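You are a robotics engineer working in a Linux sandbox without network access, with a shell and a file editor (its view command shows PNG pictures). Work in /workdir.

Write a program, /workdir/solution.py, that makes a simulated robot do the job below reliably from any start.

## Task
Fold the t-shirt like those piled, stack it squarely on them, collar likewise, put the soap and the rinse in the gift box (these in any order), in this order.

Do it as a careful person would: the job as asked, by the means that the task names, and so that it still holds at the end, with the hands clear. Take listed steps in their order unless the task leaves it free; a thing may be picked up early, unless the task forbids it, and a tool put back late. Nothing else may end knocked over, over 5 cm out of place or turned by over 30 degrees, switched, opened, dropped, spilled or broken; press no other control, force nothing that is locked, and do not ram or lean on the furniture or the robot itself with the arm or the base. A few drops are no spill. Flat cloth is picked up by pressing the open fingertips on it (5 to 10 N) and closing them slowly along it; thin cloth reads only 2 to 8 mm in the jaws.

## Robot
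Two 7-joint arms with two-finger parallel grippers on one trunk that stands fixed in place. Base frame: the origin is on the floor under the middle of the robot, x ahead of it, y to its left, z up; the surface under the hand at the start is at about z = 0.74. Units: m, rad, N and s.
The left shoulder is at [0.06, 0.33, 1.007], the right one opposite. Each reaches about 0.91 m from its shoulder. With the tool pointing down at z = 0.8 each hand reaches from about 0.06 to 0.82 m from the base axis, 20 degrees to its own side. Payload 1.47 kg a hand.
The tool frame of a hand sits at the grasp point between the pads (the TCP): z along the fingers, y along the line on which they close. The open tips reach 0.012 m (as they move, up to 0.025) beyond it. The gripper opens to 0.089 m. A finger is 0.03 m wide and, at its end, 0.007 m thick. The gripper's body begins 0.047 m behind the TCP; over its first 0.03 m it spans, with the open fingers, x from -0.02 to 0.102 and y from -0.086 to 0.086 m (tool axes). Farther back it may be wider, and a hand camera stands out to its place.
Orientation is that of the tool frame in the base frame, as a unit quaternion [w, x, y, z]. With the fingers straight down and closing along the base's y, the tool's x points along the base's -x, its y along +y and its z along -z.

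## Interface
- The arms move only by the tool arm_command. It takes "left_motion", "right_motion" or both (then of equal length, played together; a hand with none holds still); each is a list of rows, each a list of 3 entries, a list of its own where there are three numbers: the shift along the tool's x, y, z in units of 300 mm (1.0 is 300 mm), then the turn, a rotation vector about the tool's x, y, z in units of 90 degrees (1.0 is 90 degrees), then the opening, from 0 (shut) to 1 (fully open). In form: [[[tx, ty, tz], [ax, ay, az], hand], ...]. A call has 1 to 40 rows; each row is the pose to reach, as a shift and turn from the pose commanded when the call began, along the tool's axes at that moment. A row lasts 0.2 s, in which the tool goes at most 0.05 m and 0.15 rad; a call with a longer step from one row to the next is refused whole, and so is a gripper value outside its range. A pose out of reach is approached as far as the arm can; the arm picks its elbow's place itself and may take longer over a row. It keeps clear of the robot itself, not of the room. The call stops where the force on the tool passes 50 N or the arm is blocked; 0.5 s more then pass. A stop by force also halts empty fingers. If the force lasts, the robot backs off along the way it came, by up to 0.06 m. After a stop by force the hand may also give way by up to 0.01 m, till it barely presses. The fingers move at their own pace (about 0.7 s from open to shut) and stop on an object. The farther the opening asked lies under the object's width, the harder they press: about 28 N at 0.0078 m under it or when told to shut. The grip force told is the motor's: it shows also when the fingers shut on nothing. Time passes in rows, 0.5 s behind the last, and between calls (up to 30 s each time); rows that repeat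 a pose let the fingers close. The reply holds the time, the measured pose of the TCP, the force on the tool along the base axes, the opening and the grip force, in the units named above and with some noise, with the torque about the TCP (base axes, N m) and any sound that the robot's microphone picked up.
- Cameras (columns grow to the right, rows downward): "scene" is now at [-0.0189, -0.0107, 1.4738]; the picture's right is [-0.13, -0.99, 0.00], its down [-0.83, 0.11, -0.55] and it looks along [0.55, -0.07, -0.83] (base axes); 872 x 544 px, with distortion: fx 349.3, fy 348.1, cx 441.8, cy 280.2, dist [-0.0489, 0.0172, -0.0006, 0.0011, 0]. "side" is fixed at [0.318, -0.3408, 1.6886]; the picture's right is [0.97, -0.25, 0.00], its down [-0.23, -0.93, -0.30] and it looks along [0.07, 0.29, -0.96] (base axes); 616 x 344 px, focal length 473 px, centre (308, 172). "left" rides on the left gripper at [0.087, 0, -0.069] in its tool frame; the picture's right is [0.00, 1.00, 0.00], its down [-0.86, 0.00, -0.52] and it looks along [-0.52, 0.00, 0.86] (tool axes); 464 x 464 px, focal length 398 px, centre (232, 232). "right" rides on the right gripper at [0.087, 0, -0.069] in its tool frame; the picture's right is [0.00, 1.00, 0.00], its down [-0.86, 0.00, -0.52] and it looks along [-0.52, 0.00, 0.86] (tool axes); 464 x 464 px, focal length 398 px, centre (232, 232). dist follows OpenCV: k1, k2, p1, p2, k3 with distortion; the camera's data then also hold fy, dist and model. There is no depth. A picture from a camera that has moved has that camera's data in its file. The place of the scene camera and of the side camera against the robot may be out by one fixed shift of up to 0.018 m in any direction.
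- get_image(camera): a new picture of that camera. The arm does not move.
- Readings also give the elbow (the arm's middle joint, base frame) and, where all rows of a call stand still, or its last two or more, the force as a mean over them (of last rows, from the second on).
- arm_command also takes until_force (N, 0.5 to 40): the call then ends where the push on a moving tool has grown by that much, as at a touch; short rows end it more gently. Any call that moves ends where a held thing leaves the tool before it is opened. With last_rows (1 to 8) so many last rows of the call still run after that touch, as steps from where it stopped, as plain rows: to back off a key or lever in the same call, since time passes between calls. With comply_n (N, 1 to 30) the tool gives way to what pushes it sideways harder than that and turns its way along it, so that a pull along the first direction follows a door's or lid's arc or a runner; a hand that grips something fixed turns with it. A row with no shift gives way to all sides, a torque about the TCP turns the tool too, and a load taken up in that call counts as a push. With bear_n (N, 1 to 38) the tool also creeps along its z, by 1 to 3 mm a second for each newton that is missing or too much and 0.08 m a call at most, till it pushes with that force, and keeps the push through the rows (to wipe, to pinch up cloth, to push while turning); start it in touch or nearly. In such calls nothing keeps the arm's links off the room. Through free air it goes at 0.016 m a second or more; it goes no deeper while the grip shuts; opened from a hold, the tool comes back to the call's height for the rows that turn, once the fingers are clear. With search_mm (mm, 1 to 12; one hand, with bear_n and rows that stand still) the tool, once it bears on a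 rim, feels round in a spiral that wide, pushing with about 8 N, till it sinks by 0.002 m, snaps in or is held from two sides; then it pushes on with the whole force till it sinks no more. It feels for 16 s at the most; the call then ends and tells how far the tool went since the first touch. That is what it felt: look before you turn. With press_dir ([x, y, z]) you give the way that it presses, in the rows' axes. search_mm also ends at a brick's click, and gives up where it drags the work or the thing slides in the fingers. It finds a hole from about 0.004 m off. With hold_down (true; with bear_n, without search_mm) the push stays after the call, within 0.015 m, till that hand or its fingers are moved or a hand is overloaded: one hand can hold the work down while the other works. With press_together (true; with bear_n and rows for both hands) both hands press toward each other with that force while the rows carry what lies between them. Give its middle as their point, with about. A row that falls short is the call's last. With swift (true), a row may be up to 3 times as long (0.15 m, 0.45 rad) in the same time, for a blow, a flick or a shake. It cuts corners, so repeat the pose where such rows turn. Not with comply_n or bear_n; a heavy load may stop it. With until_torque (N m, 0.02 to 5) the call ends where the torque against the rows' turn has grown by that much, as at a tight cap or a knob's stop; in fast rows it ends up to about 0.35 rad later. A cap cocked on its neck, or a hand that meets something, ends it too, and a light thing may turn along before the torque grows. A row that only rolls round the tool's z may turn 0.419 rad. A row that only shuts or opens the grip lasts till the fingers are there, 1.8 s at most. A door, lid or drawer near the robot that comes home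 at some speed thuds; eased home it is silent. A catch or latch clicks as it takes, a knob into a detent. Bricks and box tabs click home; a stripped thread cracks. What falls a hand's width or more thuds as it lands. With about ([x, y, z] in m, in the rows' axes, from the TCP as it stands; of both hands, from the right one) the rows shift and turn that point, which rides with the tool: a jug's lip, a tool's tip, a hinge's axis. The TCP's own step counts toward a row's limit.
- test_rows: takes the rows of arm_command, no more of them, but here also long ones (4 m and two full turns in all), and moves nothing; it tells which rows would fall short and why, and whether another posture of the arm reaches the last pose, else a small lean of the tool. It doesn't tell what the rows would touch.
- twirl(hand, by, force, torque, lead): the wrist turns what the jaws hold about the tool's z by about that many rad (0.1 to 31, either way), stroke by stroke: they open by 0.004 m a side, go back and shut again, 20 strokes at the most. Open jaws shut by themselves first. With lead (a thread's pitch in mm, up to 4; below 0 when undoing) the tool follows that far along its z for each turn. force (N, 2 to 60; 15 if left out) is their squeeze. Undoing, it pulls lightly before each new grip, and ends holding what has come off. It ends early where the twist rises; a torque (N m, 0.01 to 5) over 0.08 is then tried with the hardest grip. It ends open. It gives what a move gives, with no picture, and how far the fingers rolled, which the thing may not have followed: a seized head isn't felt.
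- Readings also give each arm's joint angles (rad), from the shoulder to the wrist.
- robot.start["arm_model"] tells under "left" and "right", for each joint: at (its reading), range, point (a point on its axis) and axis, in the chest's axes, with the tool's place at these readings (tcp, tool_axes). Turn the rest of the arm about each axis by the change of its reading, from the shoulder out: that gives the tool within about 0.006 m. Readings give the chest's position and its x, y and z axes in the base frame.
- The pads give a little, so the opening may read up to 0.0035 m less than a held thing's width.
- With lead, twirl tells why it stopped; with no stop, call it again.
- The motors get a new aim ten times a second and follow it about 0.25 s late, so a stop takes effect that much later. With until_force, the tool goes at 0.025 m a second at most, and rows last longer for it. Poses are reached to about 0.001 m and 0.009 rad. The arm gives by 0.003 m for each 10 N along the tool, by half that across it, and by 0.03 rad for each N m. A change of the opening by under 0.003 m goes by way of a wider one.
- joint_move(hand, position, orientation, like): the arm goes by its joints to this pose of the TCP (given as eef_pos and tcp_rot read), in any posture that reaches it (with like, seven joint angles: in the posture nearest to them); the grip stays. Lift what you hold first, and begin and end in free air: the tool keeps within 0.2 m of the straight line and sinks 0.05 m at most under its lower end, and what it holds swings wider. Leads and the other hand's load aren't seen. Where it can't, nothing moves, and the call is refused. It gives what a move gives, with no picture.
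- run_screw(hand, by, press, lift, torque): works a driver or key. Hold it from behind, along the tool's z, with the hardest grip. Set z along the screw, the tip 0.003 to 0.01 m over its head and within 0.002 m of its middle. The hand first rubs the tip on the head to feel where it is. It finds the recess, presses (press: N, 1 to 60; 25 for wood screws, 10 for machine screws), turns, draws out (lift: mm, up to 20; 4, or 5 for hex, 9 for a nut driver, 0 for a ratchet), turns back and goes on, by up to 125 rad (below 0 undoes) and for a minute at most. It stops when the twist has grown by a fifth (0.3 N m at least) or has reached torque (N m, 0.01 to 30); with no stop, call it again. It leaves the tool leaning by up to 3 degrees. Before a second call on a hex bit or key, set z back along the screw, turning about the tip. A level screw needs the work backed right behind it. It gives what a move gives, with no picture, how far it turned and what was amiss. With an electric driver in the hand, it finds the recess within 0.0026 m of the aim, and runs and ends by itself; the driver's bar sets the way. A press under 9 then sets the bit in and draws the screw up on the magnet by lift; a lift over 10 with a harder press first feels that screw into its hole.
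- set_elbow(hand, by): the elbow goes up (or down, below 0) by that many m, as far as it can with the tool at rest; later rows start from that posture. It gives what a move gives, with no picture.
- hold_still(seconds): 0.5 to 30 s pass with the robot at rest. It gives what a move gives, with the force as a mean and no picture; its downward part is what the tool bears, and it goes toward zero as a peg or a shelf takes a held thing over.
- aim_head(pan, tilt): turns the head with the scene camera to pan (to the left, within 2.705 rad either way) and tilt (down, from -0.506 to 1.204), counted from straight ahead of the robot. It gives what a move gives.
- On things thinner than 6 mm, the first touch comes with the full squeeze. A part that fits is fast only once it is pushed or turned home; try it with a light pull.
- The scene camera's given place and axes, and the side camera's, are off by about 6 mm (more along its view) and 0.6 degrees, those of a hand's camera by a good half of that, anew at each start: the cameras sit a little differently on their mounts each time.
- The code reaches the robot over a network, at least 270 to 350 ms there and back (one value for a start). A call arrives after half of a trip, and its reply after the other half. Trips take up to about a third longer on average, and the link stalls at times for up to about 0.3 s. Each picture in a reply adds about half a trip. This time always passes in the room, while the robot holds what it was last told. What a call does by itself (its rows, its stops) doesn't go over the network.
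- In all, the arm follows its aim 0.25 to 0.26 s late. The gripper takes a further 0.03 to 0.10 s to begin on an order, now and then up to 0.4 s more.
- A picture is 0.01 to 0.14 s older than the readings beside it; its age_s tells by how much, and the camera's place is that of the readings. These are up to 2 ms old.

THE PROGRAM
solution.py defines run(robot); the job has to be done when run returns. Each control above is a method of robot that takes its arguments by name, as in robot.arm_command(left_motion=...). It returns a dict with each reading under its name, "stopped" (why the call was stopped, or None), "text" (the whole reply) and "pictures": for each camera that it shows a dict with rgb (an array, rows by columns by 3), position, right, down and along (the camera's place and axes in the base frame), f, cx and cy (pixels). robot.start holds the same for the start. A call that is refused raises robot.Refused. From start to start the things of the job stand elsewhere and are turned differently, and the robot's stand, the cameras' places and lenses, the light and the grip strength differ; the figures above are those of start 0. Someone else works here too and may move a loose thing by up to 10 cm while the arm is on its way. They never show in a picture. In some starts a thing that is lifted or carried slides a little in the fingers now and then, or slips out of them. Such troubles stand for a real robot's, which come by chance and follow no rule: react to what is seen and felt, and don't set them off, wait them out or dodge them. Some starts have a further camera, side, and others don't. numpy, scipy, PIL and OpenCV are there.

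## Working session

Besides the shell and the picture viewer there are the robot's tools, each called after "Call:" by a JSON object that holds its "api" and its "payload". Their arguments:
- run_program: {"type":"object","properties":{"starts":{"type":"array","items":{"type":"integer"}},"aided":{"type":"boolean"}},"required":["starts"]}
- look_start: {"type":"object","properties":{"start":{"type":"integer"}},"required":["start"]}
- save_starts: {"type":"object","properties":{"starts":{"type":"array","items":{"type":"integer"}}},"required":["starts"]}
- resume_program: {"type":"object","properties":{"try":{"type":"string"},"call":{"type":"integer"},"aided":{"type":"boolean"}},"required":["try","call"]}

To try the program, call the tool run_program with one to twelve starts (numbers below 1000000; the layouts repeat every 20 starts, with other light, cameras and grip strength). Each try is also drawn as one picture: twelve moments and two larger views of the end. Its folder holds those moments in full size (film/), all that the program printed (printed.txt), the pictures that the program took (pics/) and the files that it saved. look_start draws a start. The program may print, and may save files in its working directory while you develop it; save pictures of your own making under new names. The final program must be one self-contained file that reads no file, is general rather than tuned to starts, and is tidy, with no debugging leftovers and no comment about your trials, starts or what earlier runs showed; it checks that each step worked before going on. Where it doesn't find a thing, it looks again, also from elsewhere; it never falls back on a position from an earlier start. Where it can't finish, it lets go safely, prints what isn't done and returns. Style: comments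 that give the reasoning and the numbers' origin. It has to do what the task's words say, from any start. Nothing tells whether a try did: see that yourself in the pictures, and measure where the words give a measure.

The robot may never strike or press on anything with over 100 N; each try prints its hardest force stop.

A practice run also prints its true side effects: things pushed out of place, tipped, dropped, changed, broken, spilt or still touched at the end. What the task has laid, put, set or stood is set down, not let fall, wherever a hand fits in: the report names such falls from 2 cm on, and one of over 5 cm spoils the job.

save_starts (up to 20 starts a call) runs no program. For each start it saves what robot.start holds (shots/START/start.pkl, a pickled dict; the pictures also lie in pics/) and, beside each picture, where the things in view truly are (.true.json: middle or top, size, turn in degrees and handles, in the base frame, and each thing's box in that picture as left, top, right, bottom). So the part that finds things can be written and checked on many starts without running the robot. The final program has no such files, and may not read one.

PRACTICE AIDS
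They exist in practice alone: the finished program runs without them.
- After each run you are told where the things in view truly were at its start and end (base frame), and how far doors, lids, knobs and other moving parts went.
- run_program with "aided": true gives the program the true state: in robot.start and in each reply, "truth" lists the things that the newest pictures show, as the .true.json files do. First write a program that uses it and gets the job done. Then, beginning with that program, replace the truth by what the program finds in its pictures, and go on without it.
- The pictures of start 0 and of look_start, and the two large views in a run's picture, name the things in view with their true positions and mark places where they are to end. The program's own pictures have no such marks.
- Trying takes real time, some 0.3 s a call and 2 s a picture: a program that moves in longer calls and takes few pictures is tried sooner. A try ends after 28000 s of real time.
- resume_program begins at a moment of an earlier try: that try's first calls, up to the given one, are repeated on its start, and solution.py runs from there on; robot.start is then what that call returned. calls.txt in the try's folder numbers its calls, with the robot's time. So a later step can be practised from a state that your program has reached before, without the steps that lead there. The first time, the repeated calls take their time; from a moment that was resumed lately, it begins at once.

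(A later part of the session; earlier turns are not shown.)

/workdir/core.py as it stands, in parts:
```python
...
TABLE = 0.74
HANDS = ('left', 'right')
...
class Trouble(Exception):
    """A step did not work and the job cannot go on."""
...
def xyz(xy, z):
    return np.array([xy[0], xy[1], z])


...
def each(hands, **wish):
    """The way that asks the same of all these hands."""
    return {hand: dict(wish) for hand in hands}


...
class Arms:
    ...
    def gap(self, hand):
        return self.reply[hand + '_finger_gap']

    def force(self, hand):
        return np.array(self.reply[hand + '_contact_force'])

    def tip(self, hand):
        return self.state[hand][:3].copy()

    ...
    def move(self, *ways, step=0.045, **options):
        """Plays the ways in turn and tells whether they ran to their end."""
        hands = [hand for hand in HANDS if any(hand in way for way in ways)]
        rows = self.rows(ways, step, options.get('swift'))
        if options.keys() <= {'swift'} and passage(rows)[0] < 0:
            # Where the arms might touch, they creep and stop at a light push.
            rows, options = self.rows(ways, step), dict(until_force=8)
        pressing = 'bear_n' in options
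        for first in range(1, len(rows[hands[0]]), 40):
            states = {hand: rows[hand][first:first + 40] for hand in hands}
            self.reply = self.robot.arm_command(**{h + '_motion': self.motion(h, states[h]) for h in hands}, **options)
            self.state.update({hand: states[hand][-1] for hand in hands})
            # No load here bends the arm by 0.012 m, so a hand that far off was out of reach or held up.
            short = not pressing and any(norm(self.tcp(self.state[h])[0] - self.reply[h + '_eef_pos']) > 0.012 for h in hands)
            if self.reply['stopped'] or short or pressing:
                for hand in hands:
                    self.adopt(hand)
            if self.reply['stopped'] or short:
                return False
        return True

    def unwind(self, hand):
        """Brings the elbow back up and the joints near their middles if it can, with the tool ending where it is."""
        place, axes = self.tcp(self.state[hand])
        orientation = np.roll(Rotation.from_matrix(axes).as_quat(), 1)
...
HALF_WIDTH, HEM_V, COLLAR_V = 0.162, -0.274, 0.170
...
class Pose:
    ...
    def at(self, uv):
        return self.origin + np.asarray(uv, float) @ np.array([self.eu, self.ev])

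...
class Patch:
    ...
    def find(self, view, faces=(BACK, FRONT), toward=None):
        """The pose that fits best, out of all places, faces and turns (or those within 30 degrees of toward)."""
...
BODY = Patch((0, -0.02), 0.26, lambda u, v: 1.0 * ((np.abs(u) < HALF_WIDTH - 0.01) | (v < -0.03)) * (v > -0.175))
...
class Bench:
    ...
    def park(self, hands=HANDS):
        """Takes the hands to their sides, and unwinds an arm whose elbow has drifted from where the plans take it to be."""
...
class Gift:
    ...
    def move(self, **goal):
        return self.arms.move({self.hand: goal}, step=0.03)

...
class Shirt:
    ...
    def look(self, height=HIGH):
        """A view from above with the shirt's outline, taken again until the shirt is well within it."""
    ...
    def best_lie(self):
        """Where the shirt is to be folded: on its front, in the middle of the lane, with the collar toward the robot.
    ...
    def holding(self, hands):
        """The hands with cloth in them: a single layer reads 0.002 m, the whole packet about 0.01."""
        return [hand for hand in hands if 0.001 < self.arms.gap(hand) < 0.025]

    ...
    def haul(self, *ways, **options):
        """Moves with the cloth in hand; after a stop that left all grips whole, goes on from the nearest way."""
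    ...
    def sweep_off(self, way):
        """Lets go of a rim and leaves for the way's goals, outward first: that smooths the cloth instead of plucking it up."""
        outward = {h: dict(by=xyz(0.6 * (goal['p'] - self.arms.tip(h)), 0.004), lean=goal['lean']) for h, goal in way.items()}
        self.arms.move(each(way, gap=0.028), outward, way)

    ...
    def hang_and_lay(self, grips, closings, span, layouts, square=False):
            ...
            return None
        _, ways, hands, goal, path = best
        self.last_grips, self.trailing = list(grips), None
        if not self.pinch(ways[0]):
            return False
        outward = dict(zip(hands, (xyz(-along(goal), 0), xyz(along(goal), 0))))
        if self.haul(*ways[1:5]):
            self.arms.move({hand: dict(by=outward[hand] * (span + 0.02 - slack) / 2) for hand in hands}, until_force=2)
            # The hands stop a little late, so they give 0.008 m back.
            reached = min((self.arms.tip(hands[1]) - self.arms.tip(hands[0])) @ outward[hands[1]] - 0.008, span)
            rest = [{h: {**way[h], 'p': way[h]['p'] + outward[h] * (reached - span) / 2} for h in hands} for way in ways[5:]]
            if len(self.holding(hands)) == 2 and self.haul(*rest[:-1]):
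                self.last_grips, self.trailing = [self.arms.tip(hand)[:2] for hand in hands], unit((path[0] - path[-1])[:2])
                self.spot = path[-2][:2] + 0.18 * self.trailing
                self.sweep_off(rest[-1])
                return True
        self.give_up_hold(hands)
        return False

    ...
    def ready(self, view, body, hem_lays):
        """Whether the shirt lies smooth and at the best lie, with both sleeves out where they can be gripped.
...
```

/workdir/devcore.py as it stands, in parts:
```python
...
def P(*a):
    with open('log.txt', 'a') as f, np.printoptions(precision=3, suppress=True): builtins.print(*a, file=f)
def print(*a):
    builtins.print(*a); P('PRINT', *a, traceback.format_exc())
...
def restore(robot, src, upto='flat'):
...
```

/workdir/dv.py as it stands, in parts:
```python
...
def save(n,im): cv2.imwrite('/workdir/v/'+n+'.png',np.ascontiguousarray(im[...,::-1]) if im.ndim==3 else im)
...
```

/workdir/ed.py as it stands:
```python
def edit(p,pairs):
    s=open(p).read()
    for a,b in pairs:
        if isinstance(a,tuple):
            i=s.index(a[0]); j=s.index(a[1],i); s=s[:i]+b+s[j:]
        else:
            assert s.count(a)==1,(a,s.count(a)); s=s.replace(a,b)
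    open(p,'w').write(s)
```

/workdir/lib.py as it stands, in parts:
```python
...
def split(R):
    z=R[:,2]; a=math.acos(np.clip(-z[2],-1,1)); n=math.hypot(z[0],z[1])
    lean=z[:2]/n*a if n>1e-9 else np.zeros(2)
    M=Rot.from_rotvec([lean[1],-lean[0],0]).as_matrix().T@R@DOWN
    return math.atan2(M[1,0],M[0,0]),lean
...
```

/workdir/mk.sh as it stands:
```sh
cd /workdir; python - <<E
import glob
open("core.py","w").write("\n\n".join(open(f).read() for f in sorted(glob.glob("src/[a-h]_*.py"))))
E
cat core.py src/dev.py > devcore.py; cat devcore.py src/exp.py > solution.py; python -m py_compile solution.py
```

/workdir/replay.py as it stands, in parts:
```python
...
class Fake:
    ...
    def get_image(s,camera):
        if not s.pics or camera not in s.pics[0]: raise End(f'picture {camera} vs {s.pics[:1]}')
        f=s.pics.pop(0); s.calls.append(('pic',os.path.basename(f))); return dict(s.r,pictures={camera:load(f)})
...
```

```bash
cd /workdir; for r in 006_start113 011_start297 012_start375 012_start379 013_start390 025_start474; do echo == $r; grep -B4 -m1 "passed its limit" runs/$r/log.txt | grep -v "   >" | sed -E 's/ e=[0-9.]+ E=[-0-9.,]+//g' | cut -c1-230; done; grep -cE "^hem" runs/0*/log.txt | awk -F: '{s+=$2} END {print s" hem lays"}'; cat src/dev.py | head -120
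```

```text
== 006_start113
lay plan [np.float64(0.3), np.float64(0.55), np.float64(0.62), np.float64(0.33)] ('right', 'left') 0
c=0.21[  710s t=78.6] over  l:[0.54, 0.169, 0.871] y=4.34 l=[0.0, 0.0] g=0.0396 F=[0.6, 0.5, 0.7] e=0.05 r:[0.388, -0.189, 0.871] y=3.68 l=[0.0, 0.0] g=0.0397 F=[1.5, 0.9, 0.9] e=0.03
c=0.24[  716s t=80.1] down STOP SHORT l:[0.543, 0.173, 0.775] y=4.34 l=[-0.01, 0.01] g=0.0391 F=[-1.4, 0.1, 0.3] e=0.07 r:[0.389, -0.194, 0.783] y=3.69 l=[-0.01, -0.01] g=0.0401 F=[-0.7, 0.8, 2.7] e=0.01
== 011_start297
c=0.13[  502s t=221.0] touch  l:[0.452, 0.092, 0.75] y=2.12 l=[0.0, 0.0] g=0.0399 F=[-0.1, -0.4, 0.3] e=0.03 r:[0.367, -0.176, 0.75] y=3.26 l=[-0.0, 0.0] g=0.0401 F=[0.2, -0.2, 0.4] e=0.01
c=0.13[  553s t=227.7] pinch  l:[0.454, 0.095, 0.743] y=2.12 l=[-0.0, -0.0] g=0.0028 F=[-1.0, -0.2, 5.4] e=0.03 r:[0.371, -0.178, 0.743] y=3.25 l=[0.01, -0.01] g=0.0043 F=[0.8, -1.8, 4.8] e=0.01
c=0.08[  572s t=229.3] lift STOP SHORT l:[0.451, 0.092, 0.819] y=2.12 l=[0.0, 0.0] g=0.0028 F=[0.6, -0.3, -1.6] e=0.02 r:[0.367, -0.178, 0.819] y=3.26 l=[0.01, 0.0] g=0.0043 F=[0.7, 0.5, -0.3] e=0.05
== 012_start375
c=0.03[ 2186s t=730.5] travel  l:[0.321, 0.013, 0.791] y=4.75 l=[0.05, -0.06] g=0.0396 F=[-0.8, -0.5, -0.1] e=0.04 r:[0.317, -0.11, 0.791] y=1.60 l=[0.04, 0.06] g=0.0390 F=[-0.2, 0.2, 0.5] e=0.03
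c=0.03[ 2190s t=732.8] touch  l:[0.321, 0.013, 0.755] y=4.75 l=[0.05, -0.06] g=0.0396 F=[0.1, -0.2, 0.8] e=0.08 r:[0.317, -0.11, 0.755] y=1.60 l=[0.04, 0.06] g=0.0390 F=[-0.4, -0.7, -0.7] e=0.01
c=0.03[ 2203s t=735.2] pinch STOP SHORT l:[0.318, 0.015, 0.741] y=4.75 l=[0.03, -0.05] g=0.0000 F=[-0.8, 0.2, 0.8] e=0.08 r:[0.319, -0.109, 0.744] y=1.60 l=[0.05, 0.06] g=0.0030 F=[0.1, -0.1, 2.8] e=0.00
== 012_start379
c=0.03[ 2586s t=918.1] travel  l:[0.323, 0.056, 0.791] y=4.73 l=[0.05, -0.06] g=0.0400 F=[0.2, 1.2, 0.3] e=0.02 r:[0.303, -0.067, 0.791] y=1.59 l=[0.04, 0.0] g=0.0405 F=[-0.8, 0.6, 0.2] e=0.03
c=0.03[ 2589s t=920.5] touch  l:[0.323, 0.056, 0.755] y=4.73 l=[0.05, -0.06] g=0.0400 F=[-0.3, -0.3, 0.4] e=0.02 r:[0.303, -0.067, 0.755] y=1.59 l=[0.04, 0.0] g=0.0405 F=[-0.1, 0.1, -0.5] e=0.01
c=0.02[ 2596s t=922.8] pinch STOP SHORT l:[0.319, 0.057, 0.742] y=4.73 l=[0.02, -0.04] g=0.0100 F=[-1.1, -0.7, -0.3] e=0.03 r:[0.303, -0.067, 0.741] y=1.59 l=[0.04, 0.0] g=0.0224 F=[-1.3, 0.3, 3.8] e=0.02
== 013_start390
c=0.08[ 2278s t=854.6] travel  l:[0.374, -0.045, 0.791] y=2.07 l=[0.0, 0.0] g=0.0400 F=[-0.3, 0.1, 0.5] e=0.07 r:[0.275, -0.241, 0.791] y=2.82 l=[-0.34, 0.11] g=0.0402 F=[0.7, 0.1, -0.3] e=0.02
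c=0.08[ 2283s t=857.2] touch  l:[0.374, -0.045, 0.75] y=2.07 l=[0.0, 0.0] g=0.0400 F=[-0.3, 0.1, 0.7] e=0.08 r:[0.275, -0.241, 0.75] y=2.82 l=[-0.34, 0.11] g=0.0402 F=[0.1, 1.0, 1.1] e=0.01
c=0.08[ 2292s t=859.6] pinch STOP l:[0.372, -0.042, 0.742] y=2.06 l=[-0.0, -0.0] g=0.0027 F=[-0.7, 0.0, 1.3] e=0.08 r:[0.277, -0.239, 0.746] y=2.82 l=[-0.34, 0.11] g=0.0038 F=[0.2, -1.3, 0.7] e=0.01
== 025_start474
c=0.22[  760s t=215.6] travel  l:[0.377, 0.012, 0.791] y=2.60 l=[0.0, 0.0] g=0.0398 F=[1.3, -0.5, 0.4] r:[0.365, -0.299, 0.791] y=1.76 l=[-0.03, 0.18] g=0.0406 F=[0.7, -0.1, 0.6]
c=0.22[  778s t=218.1] touch  l:[0.377, 0.012, 0.75] y=2.60 l=[0.0, 0.0] g=0.0398 F=[-0.3, -0.3, 0.7] r:[0.365, -0.299, 0.75] y=1.76 l=[-0.03, 0.18] g=0.0406 F=[-0.4, -0.2, 0.3]
c=0.22[  813s t=220.1] pinch STOP l:[0.379, 0.012, 0.742] y=2.59 l=[0.0, 0.0] g=0.0027 F=[0.4, -0.3, 0.2] r:[0.368, -0.298, 0.752] y=1.75 l=[-0.03, 0.17] g=0.0023 F=[0.3, -0.7, -0.1]
828 hem lays
# ======== development wrappers (not part of the final program)
import os, sys, time, pickle, traceback, builtins
N = int(os.getcwd().split('start')[-1].split('_')[0]) if 'start' in os.getcwd() else 0
T0 = time.time(); NV = [0]; X = {}; LAST = {}
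Block.__repr__ = lambda s: f'Block({np.round(s.centre,4).tolist()},{math.degrees(s.angle):.1f},{np.round(s.size,3).tolist()},{s.top:.3f})'
Pose.__repr__ = lambda s: f'Pose({np.round(s.origin,4).tolist()},{math.degrees(s.angle):.1f},{s.face},misfit {s.misfit:.3f})'
def P(*a):
    with open('log.txt', 'a') as f, np.printoptions(precision=3, suppress=True): builtins.print(*a, file=f)
def print(*a):
    builtins.print(*a); P('PRINT', *a, traceback.format_exc())
def after(owner, name):
    def deco(g):
        f = owner[name] if isinstance(owner, dict) else getattr(owner, name)
        def w(*a, **k):
            r = f(*a, **k); g(r, *a, **k); return r
        owner.__setitem__(name, w) if isinstance(owner, dict) else setattr(owner, name, w)
    return deco
def show(v):
    im = np.clip(v.rgb, 0, 255).astype(np.uint8).copy()
    cv2.imwrite(f'view{NV[0]:02d}.png', im[..., ::-1]); pickle.dump((v.cam, v.centre, v.z), open(f'view{NV[0]:02d}.pkl', 'wb')); P('view', NV[0], np.round(v.centre, 3)); NV[0] += 1
    if time.time() - T0 > X.get('limit', 1e9): X['limit'] = 1e9; raise Trouble('dev time limit')
def report(view, pose, tag):
    P(tag, pose, '\n   u:', {v: np.round(extent(view, pose, 0, v) * 1000).tolist() for v in (-0.24, -0.18, -0.12, -0.06, 0, 0.06, 0.11)},
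      '\n   v:', {u: np.round(extent(view, pose, 1, u) * 1000).tolist() for u in (-0.14, -0.07, 0, 0.07, 0.14)})
@after(Arms, 'move')
def _(r, s, *ways, **k):
    f = sys._getframe(2)
    while f.f_code.co_name in ('<genexpr>', 'haul', 'move', 'w'): f = f.f_back
    tag = {'let_go': 'release', 'give_up_hold': 'give up', 'pinch': 'pinch' if 'bear_n' in k else 'touch'}.get(f.f_code.co_name, f.f_code.co_name)
    L = s.reply
    def one(h):
        st = s.state[h]; e = arm_shape(h, st[:3], st[3], st[None, 4:6], 0.04)[0][0, -2]
        return f"{h[0]}:{np.round(st[:3],3).tolist()} y={st[3]:.2f} l={np.round(st[4:6],2).tolist()} g={s.gap(h):.4f} F={s.force(h).tolist()} e={norm(e-L[h+'_elbow']):.2f} E={L[h+'_elbow'][1]:.2f},{L[h+'_joint angles'][0]:.1f},{L[h+'_joint angles'][1]:.1f},{L[h+'_joint angles'][2]:.1f}"
    P(f"c={passage(LAST['rows'])[0]:.2f}[{time.time()-T0:5.0f}s t={L['t']:.1f}] {tag} {'STOP' if L['stopped'] else '' if r else 'SHORT'}", one('left'), one('right'))
    for l in L['text'].split('\n'):
        if l and not any(l.startswith(k) for k in ('t:', 'left_', 'right_', 'chest', 'head pan', 'left joints', 'right joints', 'stops so far')): P('   >', l[:200])
@after(Arms, 'rows')
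def _(r, *a, **k): LAST['rows'] = r
@after(Bench, 'locate')
def _(r, b, name): P('located', name, r)
@after(Bench, 'locate_pile')
def _(r, b): P('pile', r)
@after(Bench, 'survey')
def _(r, b): LAST['bench'] = b; P('survey', b.near_edge, b.things); P('board', b.right_edge, b.board)
@after(globals(), 'box_berth')
def _(r, b): P('berth', b.lane_beside(r), r)
@after(Gift, 'box_stays')
def _(r, *a): P('box stays', r)
@after(Gift, 'pick')
def _(r, g): P('picked', g.name, r)
@after(Shirt, 'look')
def _(r, *a): show(r)
@after(Shirt, 'ready')
def _(r, s, view, body, lays):
    P('fit', body, view.area(view.cloth), 'ready', r, lays, [np.round(s.sleeve_grip(view, body, side, 0) or 0, 3) for side in (-1, 1)] if body.misfit < 0.2 else '')
@after(Shirt, 'spread')
def _(r, s): report(*r, 'flat')
@after(Shirt, 'hang_and_lay')
def _(r, s, grips, *a): P('hem [' if len(a) == 4 else 'tips', np.array(grips).round(3).tolist(), r)
@after(Shirt, 'hang_from')
def _(r, s, grip, closing): P('hang', grip, r)
@after(Shirt, 'sleeve_grip')
def _(r, s, view, pose, side, beyond):
    if r and sys._getframe(2).f_code.co_name == 'fold_side': P('rims', np.round(r, 3), round(beyond, 3))
@after(Shirt, 'fold_side')
def _(r, s, view, pose, side, crease):
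    if r is not view: report(r, pose, 'side')
@after(Shirt, 'fold_half')
def _(r, s, view, pose): report(r, pose, 'half')
@after(STOCK, 'find')
def _(r, view, *a): LAST['face'] = r, view
_packet = Shirt.packet
@after(Shirt, 'packet')
def _(r, s, view, leeway):
    p = _packet(s, view, 1e9); P('packet', p, LAST['face'][0], 'stray', p.distance(view.outline).max()); P('face', s.print_offset, 'accepted', r is not None)
@after(Shirt, 'packet_on_pile')
def _(r, s, packet, leeway):
    face, view = LAST['face']; show(view); pile = s.bench.things['pile']; laid = Block(face.at(s.print_offset[0]), face.angle + s.print_offset[1], packet.size, pile.top)
    P('stacked', face, laid, 'off', (laid.centre - pile.centre) @ pile.axes.T, math.degrees(wrap(laid.angle - pile.angle)), 'stray', np.minimum(pile.distance(view.outline), laid.distance(view.outline)).max(), r is not None)
def truth(robot, tag):
    T = robot.get_image(camera='scene').get('truth') or []
    if isinstance(T, dict): T = T.get('things', T)
    P('truth', tag, [t for t in T if 'shirt' in t['name']])
@after(Shirt, 'stack_squarely')
def _(r, s, *a): s.bench.park(); truth(s.bench.robot, r)
def restore(robot, src, upto='flat'):
    b = Bench(robot); B = lambda c, a, s, t: Block(c, math.radians(a), s, t)
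    for l in open(f'/workdir/runs/{src}_start{N}/log.txt'):
        if l.startswith(upto): break
        if l.startswith('survey'): b.near_edge = float(l.split()[1]); b.things = eval(l[l.index('{'):], dict(Block=B))
        if l.startswith('board'): b.right_edge = float(l.split()[1]); b.board = eval(l[l.index('Block'):], dict(Block=B))
        if l.startswith('located'): b.things[l[8:l.index(' Block')]] = eval(l[l.index('Block'):], dict(Block=B))
    b.lane = b.lane_beside(b.things['gift box'])
    s = Shirt(b); s.spot = s.best_lie().at((0, -0.05))
    return b, s
work = run
```

```bash
cd /workdir; python - <<'E'
from PIL import Image
import glob
a=Image.open('runs/038_start575/film/06_230s.png'); print(a.size)
b=Image.open('runs/038_start575/film/11_1008s.png')
c=Image.open('runs/038_start575/film/04_117s.png')
W,H=a.size
fs=sorted(glob.glob('runs/038_start575/pics/*.png')); print([f.split('/')[-1] for f in fs][-26:])
s=Image.new('RGB',(1200,900))
s.paste(a.crop((int(W*.65),0,W,int(H*.4))).resize((600,430)),(0,0))
s.paste(b.crop((int(W*.65),0,W,int(H*.4))).resize((600,430)),(600,0))
for i,n in enumerate(('view01','view02')):
    s.paste(Image.open(f'runs/038_start575/{n}.png').resize((470,470)),(600*i,430))
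s.save('v/a.png')
E
```

```text
(640, 400)
['026_right.png', '028_right.png', '031_right.png', '033_right.png', '047_right.png', '051_scene.png', '053_left.png', '074_left.png', '077_left.png', '096_scene.png', '098_left.png', '111_left.png', '123_left.png', '135_left.png', '147_left.png', '159_left.png', '171_left.png', '183_left.png', '194_left.png', '205_left.png', '216_left.png', '227_left.png', '238_left.png', '249_left.png', '260_left.png', '271_left.png']
```

View /workdir/v/a.png

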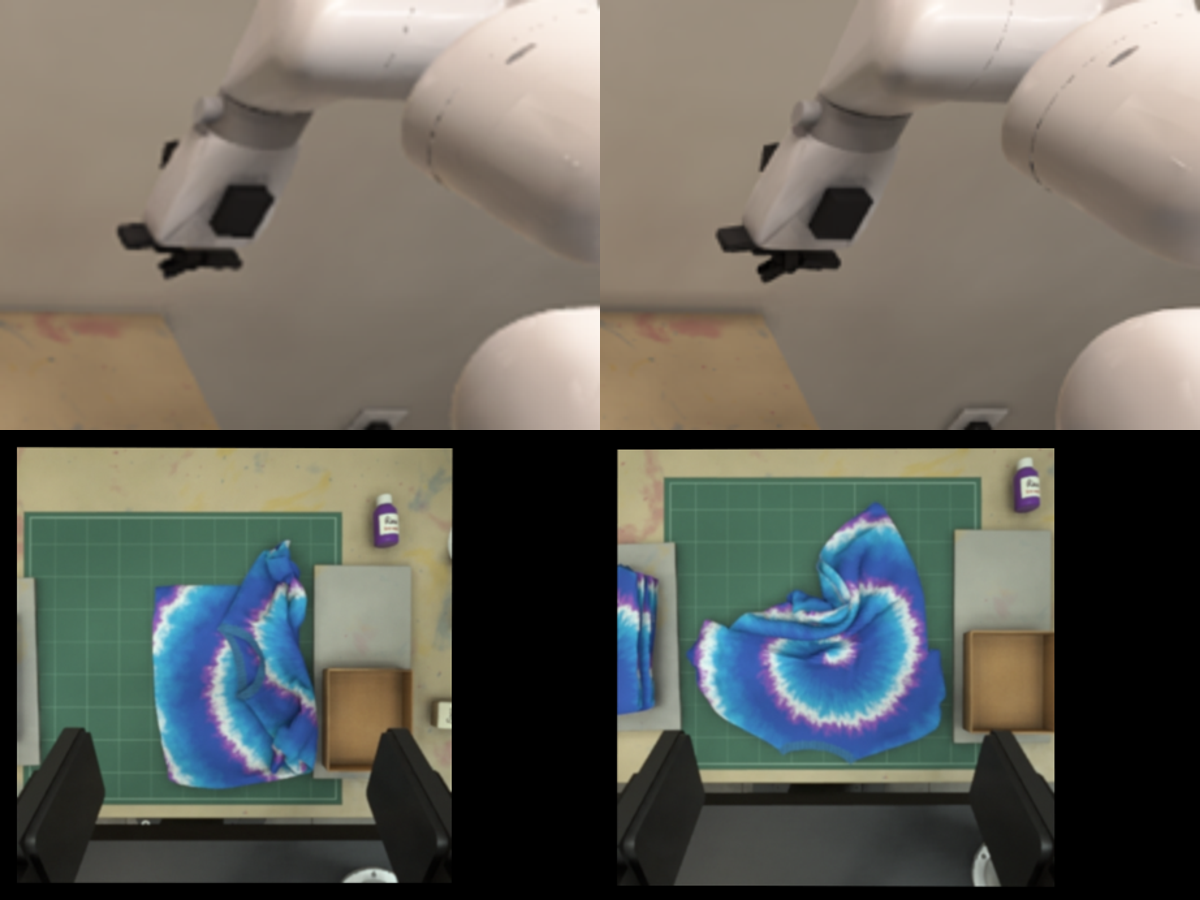

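```bash
cd /workdir; cat > src/exp.py <<'E'
def run(robot):
    b, s = restore(robot, '038', 'fit')
    arms, lie = b.arms, s.best_lie()
    for h in HANDS: arms.state[h][6] = 0
    path = [xyz(lie.at((0, HEM_V + 0.028 + v)), TABLE + z) for v, z in ((0.47, 0.40), (0.10, 0.05), (0, 0.01))]
    for p in path: p[0] = max(p[0], 0.195)
    reached = (arms.tip('left') - arms.tip('right'))[1] - 0.008
    ways = [{h: dict(p=p + [0, g * reached / 2, 0], yaw=math.pi / 2, lean=np.zeros(2)) for h, g in (('left', 1), ('right', -1))} for p in path]
    P(arms.state, ways)
    arms.move(*ways)
    for c in ('scene', 'right', 'left'): robot.get_image(camera=c)
    builtins.print(open('log.txt').read()[-700:])
E
sh mk.sh
```

```text
(no output)
```

Call:
{"api": "resume_program", "payload": {"try": "038_start575", "call": 66, "aided": true}}

```text
start 575: the program ran to its end; ended at 164 s after 4 calls; force stops 0; side effects: tee is still touched; picture: runs/039_start575/film.png
truly, at the start (base frame, m): tie-dyed t-shirt middle [0.461, -0.016, 0.772], its own corners (two of the hem, then the upper outer ends) [[0.382, -0.02, 0.741], [0.454, -0.012, 0.741], [0.51, -0.114, 0.741], [0.406, 0.061, 0.741]], the middle of its top edge [0.545, -0.038, 0.745], 20% lying open; soap middle [0.611, -0.237, 0.757], turned 171.0 degrees; gift box top [0.357, -0.313, 0.753], turned -90.0 degrees; rinse middle [0.656, -0.345, 0.758], turned -87.0 degrees; gift box middle [0.357, -0.313, 0.766], turned -90.0 degrees; gift board middle [0.427, -0.313, 0.744], turned -90.0 degrees; folded stock shirt middle [0.42, 0.308, 0.801], turned -88.0 degrees; folded stock shirt middle [0.419, 0.302, 0.78], turned -87.0 degrees; bandana middle [0.586, -0.51, 0.765], its own corners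 [[0.565, -0.53, 0.741], [0.492, -0.457, 0.747], [0.572, -0.559, 0.765], [0.708, -0.516, 0.741]], 17% lying open; folded stock shirt middle [0.43, 0.308, 0.759], turned -90.0 degrees; market board middle [0.424, 0.307, 0.744], turned -88.0 degrees
truly, at the end (base frame, m): tie-dyed t-shirt middle [0.494, -0.028, 0.745], its own corners (two of the hem, then the upper outer ends) [[0.693, 0.114, 0.748], [0.693, -0.194, 0.754], [0.413, -0.182, 0.742], [0.412, 0.138, 0.749]], the middle of its top edge [0.298, -0.036, 0.742], 89% lying open; soap middle [0.361, -0.453, 0.752], turned -3.0 degrees; gift box top [0.357, -0.313, 0.753], turned -90.0 degrees; rinse middle [0.656, -0.345, 0.758], turned -87.0 degrees; gift board middle [0.427, -0.313, 0.744], turned -90.0 degrees; folded stock shirt middle [0.43, 0.308, 0.759], turned -90.0 degrees; folded stock shirt middle [0.419, 0.302, 0.78], turned -87.0 degrees; market board middle [0.424, 0.307, 0.744], turned -88.0 degrees; folded stock shirt middle [0.42, 0.308, 0.801], turned -88.0 degrees; bandana middle [0.586, -0.51, 0.765], its own corners [[0.565, -0.53, 0.741], [0.492, -0.457, 0.747], [0.572, -0.559, 0.765], [0.708, -0.516, 0.741]], 17% lying open; gift box middle [0.357, -0.313, 0.766], turned -90.0 degrees
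222, -0.167,  1.14 ]), 'yaw': 1.5707963267948966, 'lean': array([0., 0.])}}, {'left': {'p': array([0.592, 0.095, 0.79 ]), 'yaw': 1.5707963267948966, 'lean': array([0., 0.])}, 'right': {'p': array([ 0.592, -0.167,  0.79 ]), 'yaw': 1.5707963267948966, 'lean': array([0., 0.])}}, {'left': {'p': array([0.692, 0.095, 0.75 ]), 'yaw': 1.5707963267948966, 'lean': array([0., 0.])}, 'right': {'p': array([ 0.692, -0.167,  0.75 ]), 'yaw': 1.5707963267948966, 'lean': array([0., 0.])}}]
c=0.10[  448s t=161.9] run  l:[0.692, 0.095, 0.75] y=1.57 l=[0.0, 0.0] g=0.0034 F=[0.5, -2.1, 0.2] e=0.00 E=0.24,0.3,0.9,0.0 r:[0.692, -0.167, 0.75] y=1.57 l=[0.0, 0.0] g=0.0036 F=[1.0, 2.7, 0.2] e=0.03 E=-0.29,0.1,0.9,0.2
```

```bash
cd /workdir; ls runs/039_start575/pics | grep png | tail -5; python - <<'E'
from PIL import Image
import glob
fs=sorted(glob.glob('runs/039_start575/pics/*.png'))[-3:]
s=Image.new('RGB',(1500,1000)); x=0
for f in fs:
    im=Image.open(f)
    if 'scene' in f: s.paste(im,(0,460))
    else: s.paste(im,(x,0)); x+=470
s.crop((0,0,950,1000)).save('v/a.png')
E
grep -hE "hang_and_lay  l:\[0\.(69|7)" runs/03[278]_*/log.txt | grep -E "y=1.57" | sed -E 's/.*l:\[[^,]*, ([^,]*),.*g=([0-9.]+) F=\[[^,]*, ([^,]*),.*r:\[[^,]*, ([^,]*),.*g=([0-9.]+) F=\[[^,]*, ([^,]*),.*/\1 \4 \2 \5 \3 \6/' | awk '{printf "%.3f g %s %s T %.1f | ", $1-$2, $3, $4, ($6-$5)/2; if (NR%4==0) print ""}'
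```

```text
091_scene.png
092_right.png
093_left.png
0.268 g 0.0030 0.0028 T 1.4 | 0.285 g 0.0025 0.0034 T 0.9 | 0.265 g 0.0028 0.0032 T 1.8 | 0.277 g 0.0035 0.0037 T 0.5 | 
0.281 g 0.0028 0.0027 T 1.0 | 0.285 g 0.0027 0.0021 T 0.7 | 0.273 g 0.0033 0.0034 T 0.4 | 0.278 g 0.0028 0.0032 T 1.6 | 
0.285 g 0.0030 0.0032 T 1.4 | 0.285 g 0.0036 0.0032 T -0.2 | 0.266 g 0.0032 0.0032 T 0.9 | 0.281 g 0.0035 0.0037 T 0.9 | 
0.282 g 0.0028 0.0032 T 1.4 | 0.285 g 0.0026 0.0025 T 0.2 | 0.275 g 0.0036 0.0037 T 1.5 | 0.278 g 0.0036 0.0030 T 0.7 | 
0.281 g 0.0033 0.0034 T 1.6 | 0.279 g 0.0033 0.0031 T 0.4 | 0.285 g 0.0031 0.0030 T 0.8 | 0.278 g 0.0030 0.0036 T 0.7 | 
0.278 g 0.0026 0.0025 T 1.1 | 0.274 g 0.0030 0.0029 T 2.4 | 0.284 g 0.0029 0.0037 T 0.6 | 0.281 g 0.0034 0.0029 T 2.9 | 
0.284 g 0.0036 0.0035 T 1.0 | 0.285 g 0.0042 0.0025 T -0.2 | 
```

View /workdir/v/a.png

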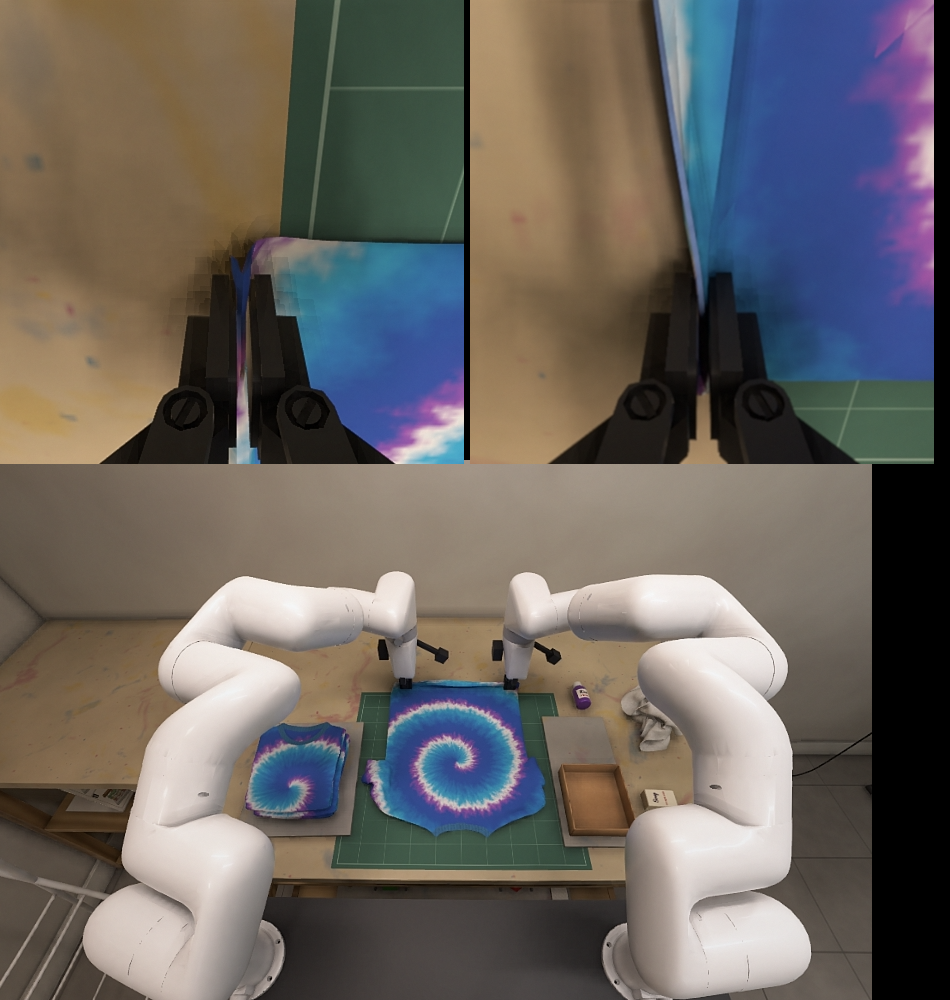

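```bash
cd /workdir; cat > src/exp.py <<'E'
def run(robot):
    b, s = restore(robot, '038', 'fit')
    arms, lie = b.arms, s.best_lie()
    for h in HANDS: arms.state[h][6] = 0
    for k in range(8):
        arms.move({'left': dict(by=[0, -0.002, 0]), 'right': dict(by=[0, 0.002, 0])}, {**each(HANDS), 'rows': 4})
        builtins.print(round((arms.tip('left') - arms.tip('right'))[1], 3), arms.force('left'), arms.force('right'), arms.reply['left_eef_pos'][1] - arms.reply['right_eef_pos'][1])
E
sh mk.sh
```

```text
(no output)
```

Call:
{"api": "resume_program", "payload": {"try": "038_start575", "call": 66, "aided": true}}

```text
start 575: the program ran to its end; ended at 173 s after 8 calls; force stops 0; side effects: tee is still touched; picture: runs/040_start575/film.png
truly, at the start (base frame, m): tie-dyed t-shirt middle [0.461, -0.016, 0.772], its own corners (two of the hem, then the upper outer ends) [[0.382, -0.02, 0.741], [0.454, -0.012, 0.741], [0.51, -0.114, 0.741], [0.406, 0.061, 0.741]], the middle of its top edge [0.545, -0.038, 0.745], 20% lying open; soap middle [0.611, -0.237, 0.757], turned 171.0 degrees; gift box top [0.357, -0.313, 0.753], turned -90.0 degrees; rinse middle [0.656, -0.345, 0.758], turned -87.0 degrees; gift box middle [0.357, -0.313, 0.766], turned -90.0 degrees; gift board middle [0.427, -0.313, 0.744], turned -90.0 degrees; folded stock shirt middle [0.42, 0.308, 0.801], turned -88.0 degrees; folded stock shirt middle [0.419, 0.302, 0.78], turned -87.0 degrees; bandana middle [0.586, -0.51, 0.765], its own corners [[0.565, -0.53, 0.741], [0.492, -0.457, 0.747], [0.572, -0.559, 0.765], [0.708, -0.516, 0.741]], 17% lying open; folded stock shirt middle [0.43, 0.308, 0.759], turned -90.0 degrees; market board middle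 [0.424, 0.307, 0.744], turned -88.0 degrees
truly, at the end (base frame, m): tie-dyed t-shirt middle [0.192, -0.033, 1.002], its own corners (two of the hem, then the upper outer ends) [[0.197, 0.099, 1.206], [0.199, -0.182, 1.213], [0.219, -0.19, 0.88], [0.212, 0.139, 0.902]], the middle of its top edge [0.192, -0.04, 0.809], 13% lying open; soap middle [0.361, -0.453, 0.752], turned -3.0 degrees; gift box top [0.357, -0.313, 0.753], turned -90.0 degrees; rinse middle [0.656, -0.345, 0.758], turned -87.0 degrees
0.266 [ 0.4 -1.7 -0.2] [-0.2  0.6 -0.1] 0.2656
0.262 [ 0.1 -0.9 -0.4] [-0.7  0.6 -0.4] 0.2623
0.258 [-0.4 -0.5 -0.1] [ 0.2  0.7 -1. ] 0.2585
0.254 [ 0.1 -0.2 -0.3] [-0.2 -0.3 -0.9] 0.2539
0.25 [ 0.4  0.4 -0.3] [-0.4 -0.4 -0.6] 0.2506
0.246 [-1.  -0.5 -0.1] [-0.9  0.  -0.5] 0.2471
0.242 [-0.3 -0.6  0.4] [ 0.4  0.  -0.4] 0.2431
0.238 [ 0.3  0.8 -0.1] [ 0.2 -0.8  0.2] 0.239
```

```bash
cd /workdir; python - <<'E'
from ed import edit
edit('src/g_shirt.py',[
('''            # The hands stop a little late, so they give 0.008 m back.
            reached = min((self.arms.tip(hands[1]) - self.arms.tip(hands[0])) @ outward[hands[1]] - 0.008, span)
            rest = [{h: {**way[h], 'p': way[h]['p'] + outward[h] * (reached - span) / 2} for h in hands} for way in ways[5:]]
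            if len(self.holding(hands)) == 2 and self.haul(*rest[:-1]):
''','''            # The hands stop a little late, so they give 0.008 m back. Meeting the table draws the cloth taut again, so they land
            # slowly and 3 % closer; they leave 8 % closer, which frees a finger that has got between the two layers.
            reached = min((self.arms.tip(hands[1]) - self.arms.tip(hands[0])) @ outward[hands[1]] - 0.008, span)
            widths = reached * np.array([1] * (len(ways) - 7) + [0.97, 0.92])
            *draw, land, leave = [{h: {**way[h], 'p': way[h]['p'] + outward[h] * (width - span) / 2} for h in hands}
                                  for way, width in zip(ways[5:], widths)]
            if len(self.holding(hands)) == 2 and self.haul(*draw, {**land, 'step': 0.018}):
'''),
('''                self.sweep_off(rest[-1])
''','''                self.sweep_off(leave)
'''),
('''            return False
        self.arms.move(each(hands, z=floor + thick + 0.005), until_force=5)
''','''            return False
        for hand in hands:
            if self.arms.gap(hand) < gap / 4:
                raise Trouble(f'the {hand} gripper does not open')
        self.arms.move(each(hands, z=floor + thick + 0.005), until_force=5)
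''')])
E
cat > src/exp.py <<'E'
def run(robot):
    b, s = restore(robot, '038', 'fit')
    arms, lie = b.arms, s.best_lie()
    for h in HANDS: arms.state[h][6] = 0
    path = [xyz(lie.at((0, HEM_V + 0.028 + v)), TABLE + z) for v, z in ((0.47, 0.40), (0.10, 0.05), (0, 0.01), (-0.04, 0.045))]
    for p in path: p[0] = max(p[0], 0.195)
    reached = (arms.tip('left') - arms.tip('right'))[1] - 0.008
    ways = [{h: dict(p=p + [0, g * k * reached / 2, 0], yaw=math.pi / 2, lean=np.zeros(2)) for h, g in (('left', 1), ('right', -1))} for p, k in zip(path, (1, 1, 0.97, 0.92))]
    s.haul(*ways[:2], {**ways[2], 'step': 0.018})
    s.sweep_off(ways[3])
    b.gains = {}
    b.park()
    builtins.print('\n'.join(l[:260] for l in open('log.txt').read().split('\n')))
    try:
        v = s.look(); body = BODY.find(v); builtins.print(body, s.ready(v, body, 1))
    except Exception: builtins.print(traceback.format_exc())
E
sh mk.sh; awk 'length>130' core.py; grep -n "def park" -A22 core.py; grep -n "def travel" -A28 core.py
```

```text
819:    def park(self, hands=HANDS):
820-        """Takes the hands to their sides, and unwinds an arm whose elbow has drifted from where the plans take it to be."""
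821-        for _ in range(4):
822-            if self.away(hands):
823-                self.travel({h: dict(p=PARKED[h], yaw=math.pi, lean=(0, 0), gap=FULL_GAP) for h in self.away(hands)})
824-        if self.away(hands):
825-            raise Trouble('the arms cannot get clear')
826-        for hand in hands:
827-            if self.arms.upper_arm_roll(hand) > 0.5:
828-                self.arms.unwind(hand)
829-
830-    def approach(self, way):
831-        """Travels to the way's goals; by way of the parking places if the arms could meet or an elbow is far out."""
832-        if len(set(self.away()) | set(way)) == 2 or any(self.arms.upper_arm_roll(hand) > 1 for hand in way):
833-            self.park()
834-        return self.travel(way)
835-
836-    # ---- looking
837-
838-    def picture(self, camera):
839-        """A new picture, with the white balance of the last one in which this camera saw the mat."""
840-        cam = dict(self.robot.get_image(camera=camera)['pictures'][camera])
841-        for key in ('position', 'right', 'down', 'along'):
807:    def travel(self, way):
808-        """A brisk move through free air by the first safe route, or else the safest; a call a leg, to cut no corner."""
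809-        best = (math.inf, None)
810-        for route in self.routes(way):
811-            best = cheapest([best, (self.arms.hazard(route), route)])
812-            if best[0] == 0:
813-                break
814-        return all(self.arms.move(leg, swift=True) for leg in best[1])
815-
816-    def away(self, hands=HANDS):
817-        return [hand for hand in hands if norm(self.arms.tip(hand) - PARKED[hand]) > 0.02]
818-
819-    def park(self, hands=HANDS):
820-        """Takes the hands to their sides, and unwinds an arm whose elbow has drifted from where the plans take it to be."""
821-        for _ in range(4):
822-            if self.away(hands):
823-                self.travel({h: dict(p=PARKED[h], yaw=math.pi, lean=(0, 0), gap=FULL_GAP) for h in self.away(hands)})
824-        if self.away(hands):
825-            raise Trouble('the arms cannot get clear')
826-        for hand in hands:
827-            if self.arms.upper_arm_roll(hand) > 0.5:
828-                self.arms.unwind(hand)
829-
830-    def approach(self, way):
831-        """Travels to the way's goals; by way of the parking places if the arms could meet or an elbow is far out."""
832-        if len(set(self.away()) | set(way)) == 2 or any(self.arms.upper_arm_roll(hand) > 1 for hand in way):
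833-            self.park()
834-        return self.travel(way)
835-
```

Call:
{"api": "resume_program", "payload": {"try": "038_start575", "call": 66, "aided": true}}

```text
start 575: the program ran to its end; ended at 173 s after 6 calls; force stops 0; side effects: none; picture: runs/041_start575/film.png
truly, at the start (base frame, m): tie-dyed t-shirt middle [0.461, -0.016, 0.772], its own corners (two of the hem, then the upper outer ends) [[0.382, -0.02, 0.741], [0.454, -0.012, 0.741], [0.51, -0.114, 0.741], [0.406, 0.061, 0.741]], the middle of its top edge [0.545, -0.038, 0.745], 20% lying open; soap middle [0.611, -0.237, 0.757], turned 171.0 degrees; gift box top [0.357, -0.313, 0.753], turned -90.0 degrees; rinse middle [0.656, -0.345, 0.758], turned -87.0 degrees; gift box middle [0.357, -0.313, 0.766], turned -90.0 degrees; gift board middle [0.427, -0.313, 0.744], turned -90.0 degrees; folded stock shirt middle [0.42, 0.308, 0.801], turned -88.0 degrees; folded stock shirt middle [0.419, 0.302, 0.78], turned -87.0 degrees; bandana middle [0.586, -0.51, 0.765], its own corners [[0.565, -0.53, 0.741], [0.492, -0.457, 0.747], [0.572, -0.559, 0.765], [0.708, -0.516, 0.741]], 17% lying open; folded stock shirt middle [0.43, 0.308, 0.759], turned -90.0 degrees; market board middle [0.424, 0.307, 0.744], turned -88.0 degrees
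truly, at the end (base frame, m): tie-dyed t-shirt middle [0.493, -0.028, 0.745], its own corners (two of the hem, then the upper outer ends) [[0.708, 0.113, 0.742], [0.71, -0.182, 0.745], [0.415, -0.184, 0.741], [0.418, 0.134, 0.749]], the middle of its top edge [0.295, -0.036, 0.742], 93% lying open; soap middle [0.361, -0.453, 0.752], turned -3.0 degrees; gift box top [0.357, -0.313, 0.753], turned -90.0 degrees; rinse middle [0.656, -0.345, 0.758], turned -87.0 degrees; bandana middle [0.586, -0.51, 0.765], its own corners [[0.565, -0.53, 0.741], [0.492, -0.457, 0.747], [0.572, -0.559, 0.765], [0.708, -0.516, 0.741]], 17% lying open; gift board middle [0.427, -0.313, 0.744], turned -90.0 degrees; gift box middle [0.357, -0.313, 0.766], turned -90.0 degrees
c=0.09[   44s t=162.6] run  l:[0.692, 0.091, 0.75] y=1.57 l=[0.0, 0.0] g=0.0034 F=[0.3, -0.8, 0.0] e=0.00 E=0.24,0.4,0.9,0.0 r:[0.692, -0.163, 0.75] y=1.57 l=[0.0, 0.0] g=0.0031 F=[0.4, 1.4, -0.7] e=0.03 E=-0.29,0.1,0.9,0.2
c=0.08[   53s t=165.0] sweep_off  l:[0.732, 0.085, 0.785] y=1.57 l=[0.0, 0.0] g=0.0276 F=[0.1, 0.5, -0.2] e=0.00 E=0.23,0.3,1.1,0.0 r:[0.732, -0.156, 0.785] y=1.57 l=[0.0, 0.0] g=0.0284 F=[0.4, -0.8, 0.7] e=0.02 E=-0.28,0.2,1.0,0.2
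c=0.08[   56s t=167.2] travel  l:[0.716, 0.091, 0.855] y=1.57 l=[0.0, 0.0] g=0.0276 F=[-0.8, -0.3, -0.3] e=0.01 E=0.24,0.3,1.0,0.0 r:[0.715, -0.161, 0.855] y=1.57 l=[0.0, 0.0] g=0.0284 F=[-0.3, 0.2, 0.2] e=0.02 E=-0.28,0.1,0.8,0.2
c=0.09[   58s t=169.8] travel  l:[0.66, 0.42, 1.0] y=3.14 l=[0.0, 0.0] g=0.0888 F=[-0.3, 0.1, 0.5] e=0.03 E=0.33,0.1,0.5,-0.4 r:[0.66, -0.42, 1.0] y=3.14 l=[0.0, 0.0] g=0.0883 F=[0.1, 0.2, -0.2] e=0.04 E=-0.39,-0.4,0.5,0.4

Pose([0.4565, -0.0297],181.3,1,misfit 0.020) True
```

```bash
cd /workdir; printf 'def run(robot):\n    X.update(limit=4500)\n    work(robot)\n' > src/exp.py; sh mk.sh; cp core.py solution.py; cp core.py final_v4.py; python -m pyflakes solution.py 2>/dev/null; python -c "import solution; print('ok')"; grep -nE "open\(|truth|pickle|import " solution.py; diff final_v3.py solution.py; md5sum solution.py
```

```text
ok
14:import itertools
15:import math
17:import cv2
18:import numpy as np
19:from scipy.optimize import minimize
20:from scipy.spatial.distance import cdist
21:from scipy.spatial.transform import Rotation
1277a1278,1280
>         for hand in hands:
>             if self.arms.gap(hand) < gap / 4:
>                 raise Trouble(f'the {hand} gripper does not open')
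1358c1361,1362
<             # The hands stop a little late, so they give 0.008 m back.
---
>             # The hands stop a little late, so they give 0.008 m back. Meeting the table draws the cloth taut again, so they land
>             # slowly and 3 % closer; they leave 8 % closer, which frees a finger that has got between the two layers.
1360,1361c1364,1367
<             rest = [{h: {**way[h], 'p': way[h]['p'] + outward[h] * (reached - span) / 2} for h in hands} for way in ways[5:]]
<             if len(self.holding(hands)) == 2 and self.haul(*rest[:-1]):
---
>             widths = reached * np.array([1] * (len(ways) - 7) + [0.97, 0.92])
>             *draw, land, leave = [{h: {**way[h], 'p': way[h]['p'] + outward[h] * (width - span) / 2} for h in hands}
>                                   for way, width in zip(ways[5:], widths)]
>             if len(self.holding(hands)) == 2 and self.haul(*draw, {**land, 'step': 0.018}):
1364c1370
<                 self.sweep_off(rest[-1])
---
>                 self.sweep_off(leave)
90e23ae37474f1ebd39877de79a2c02f  solution.py
```

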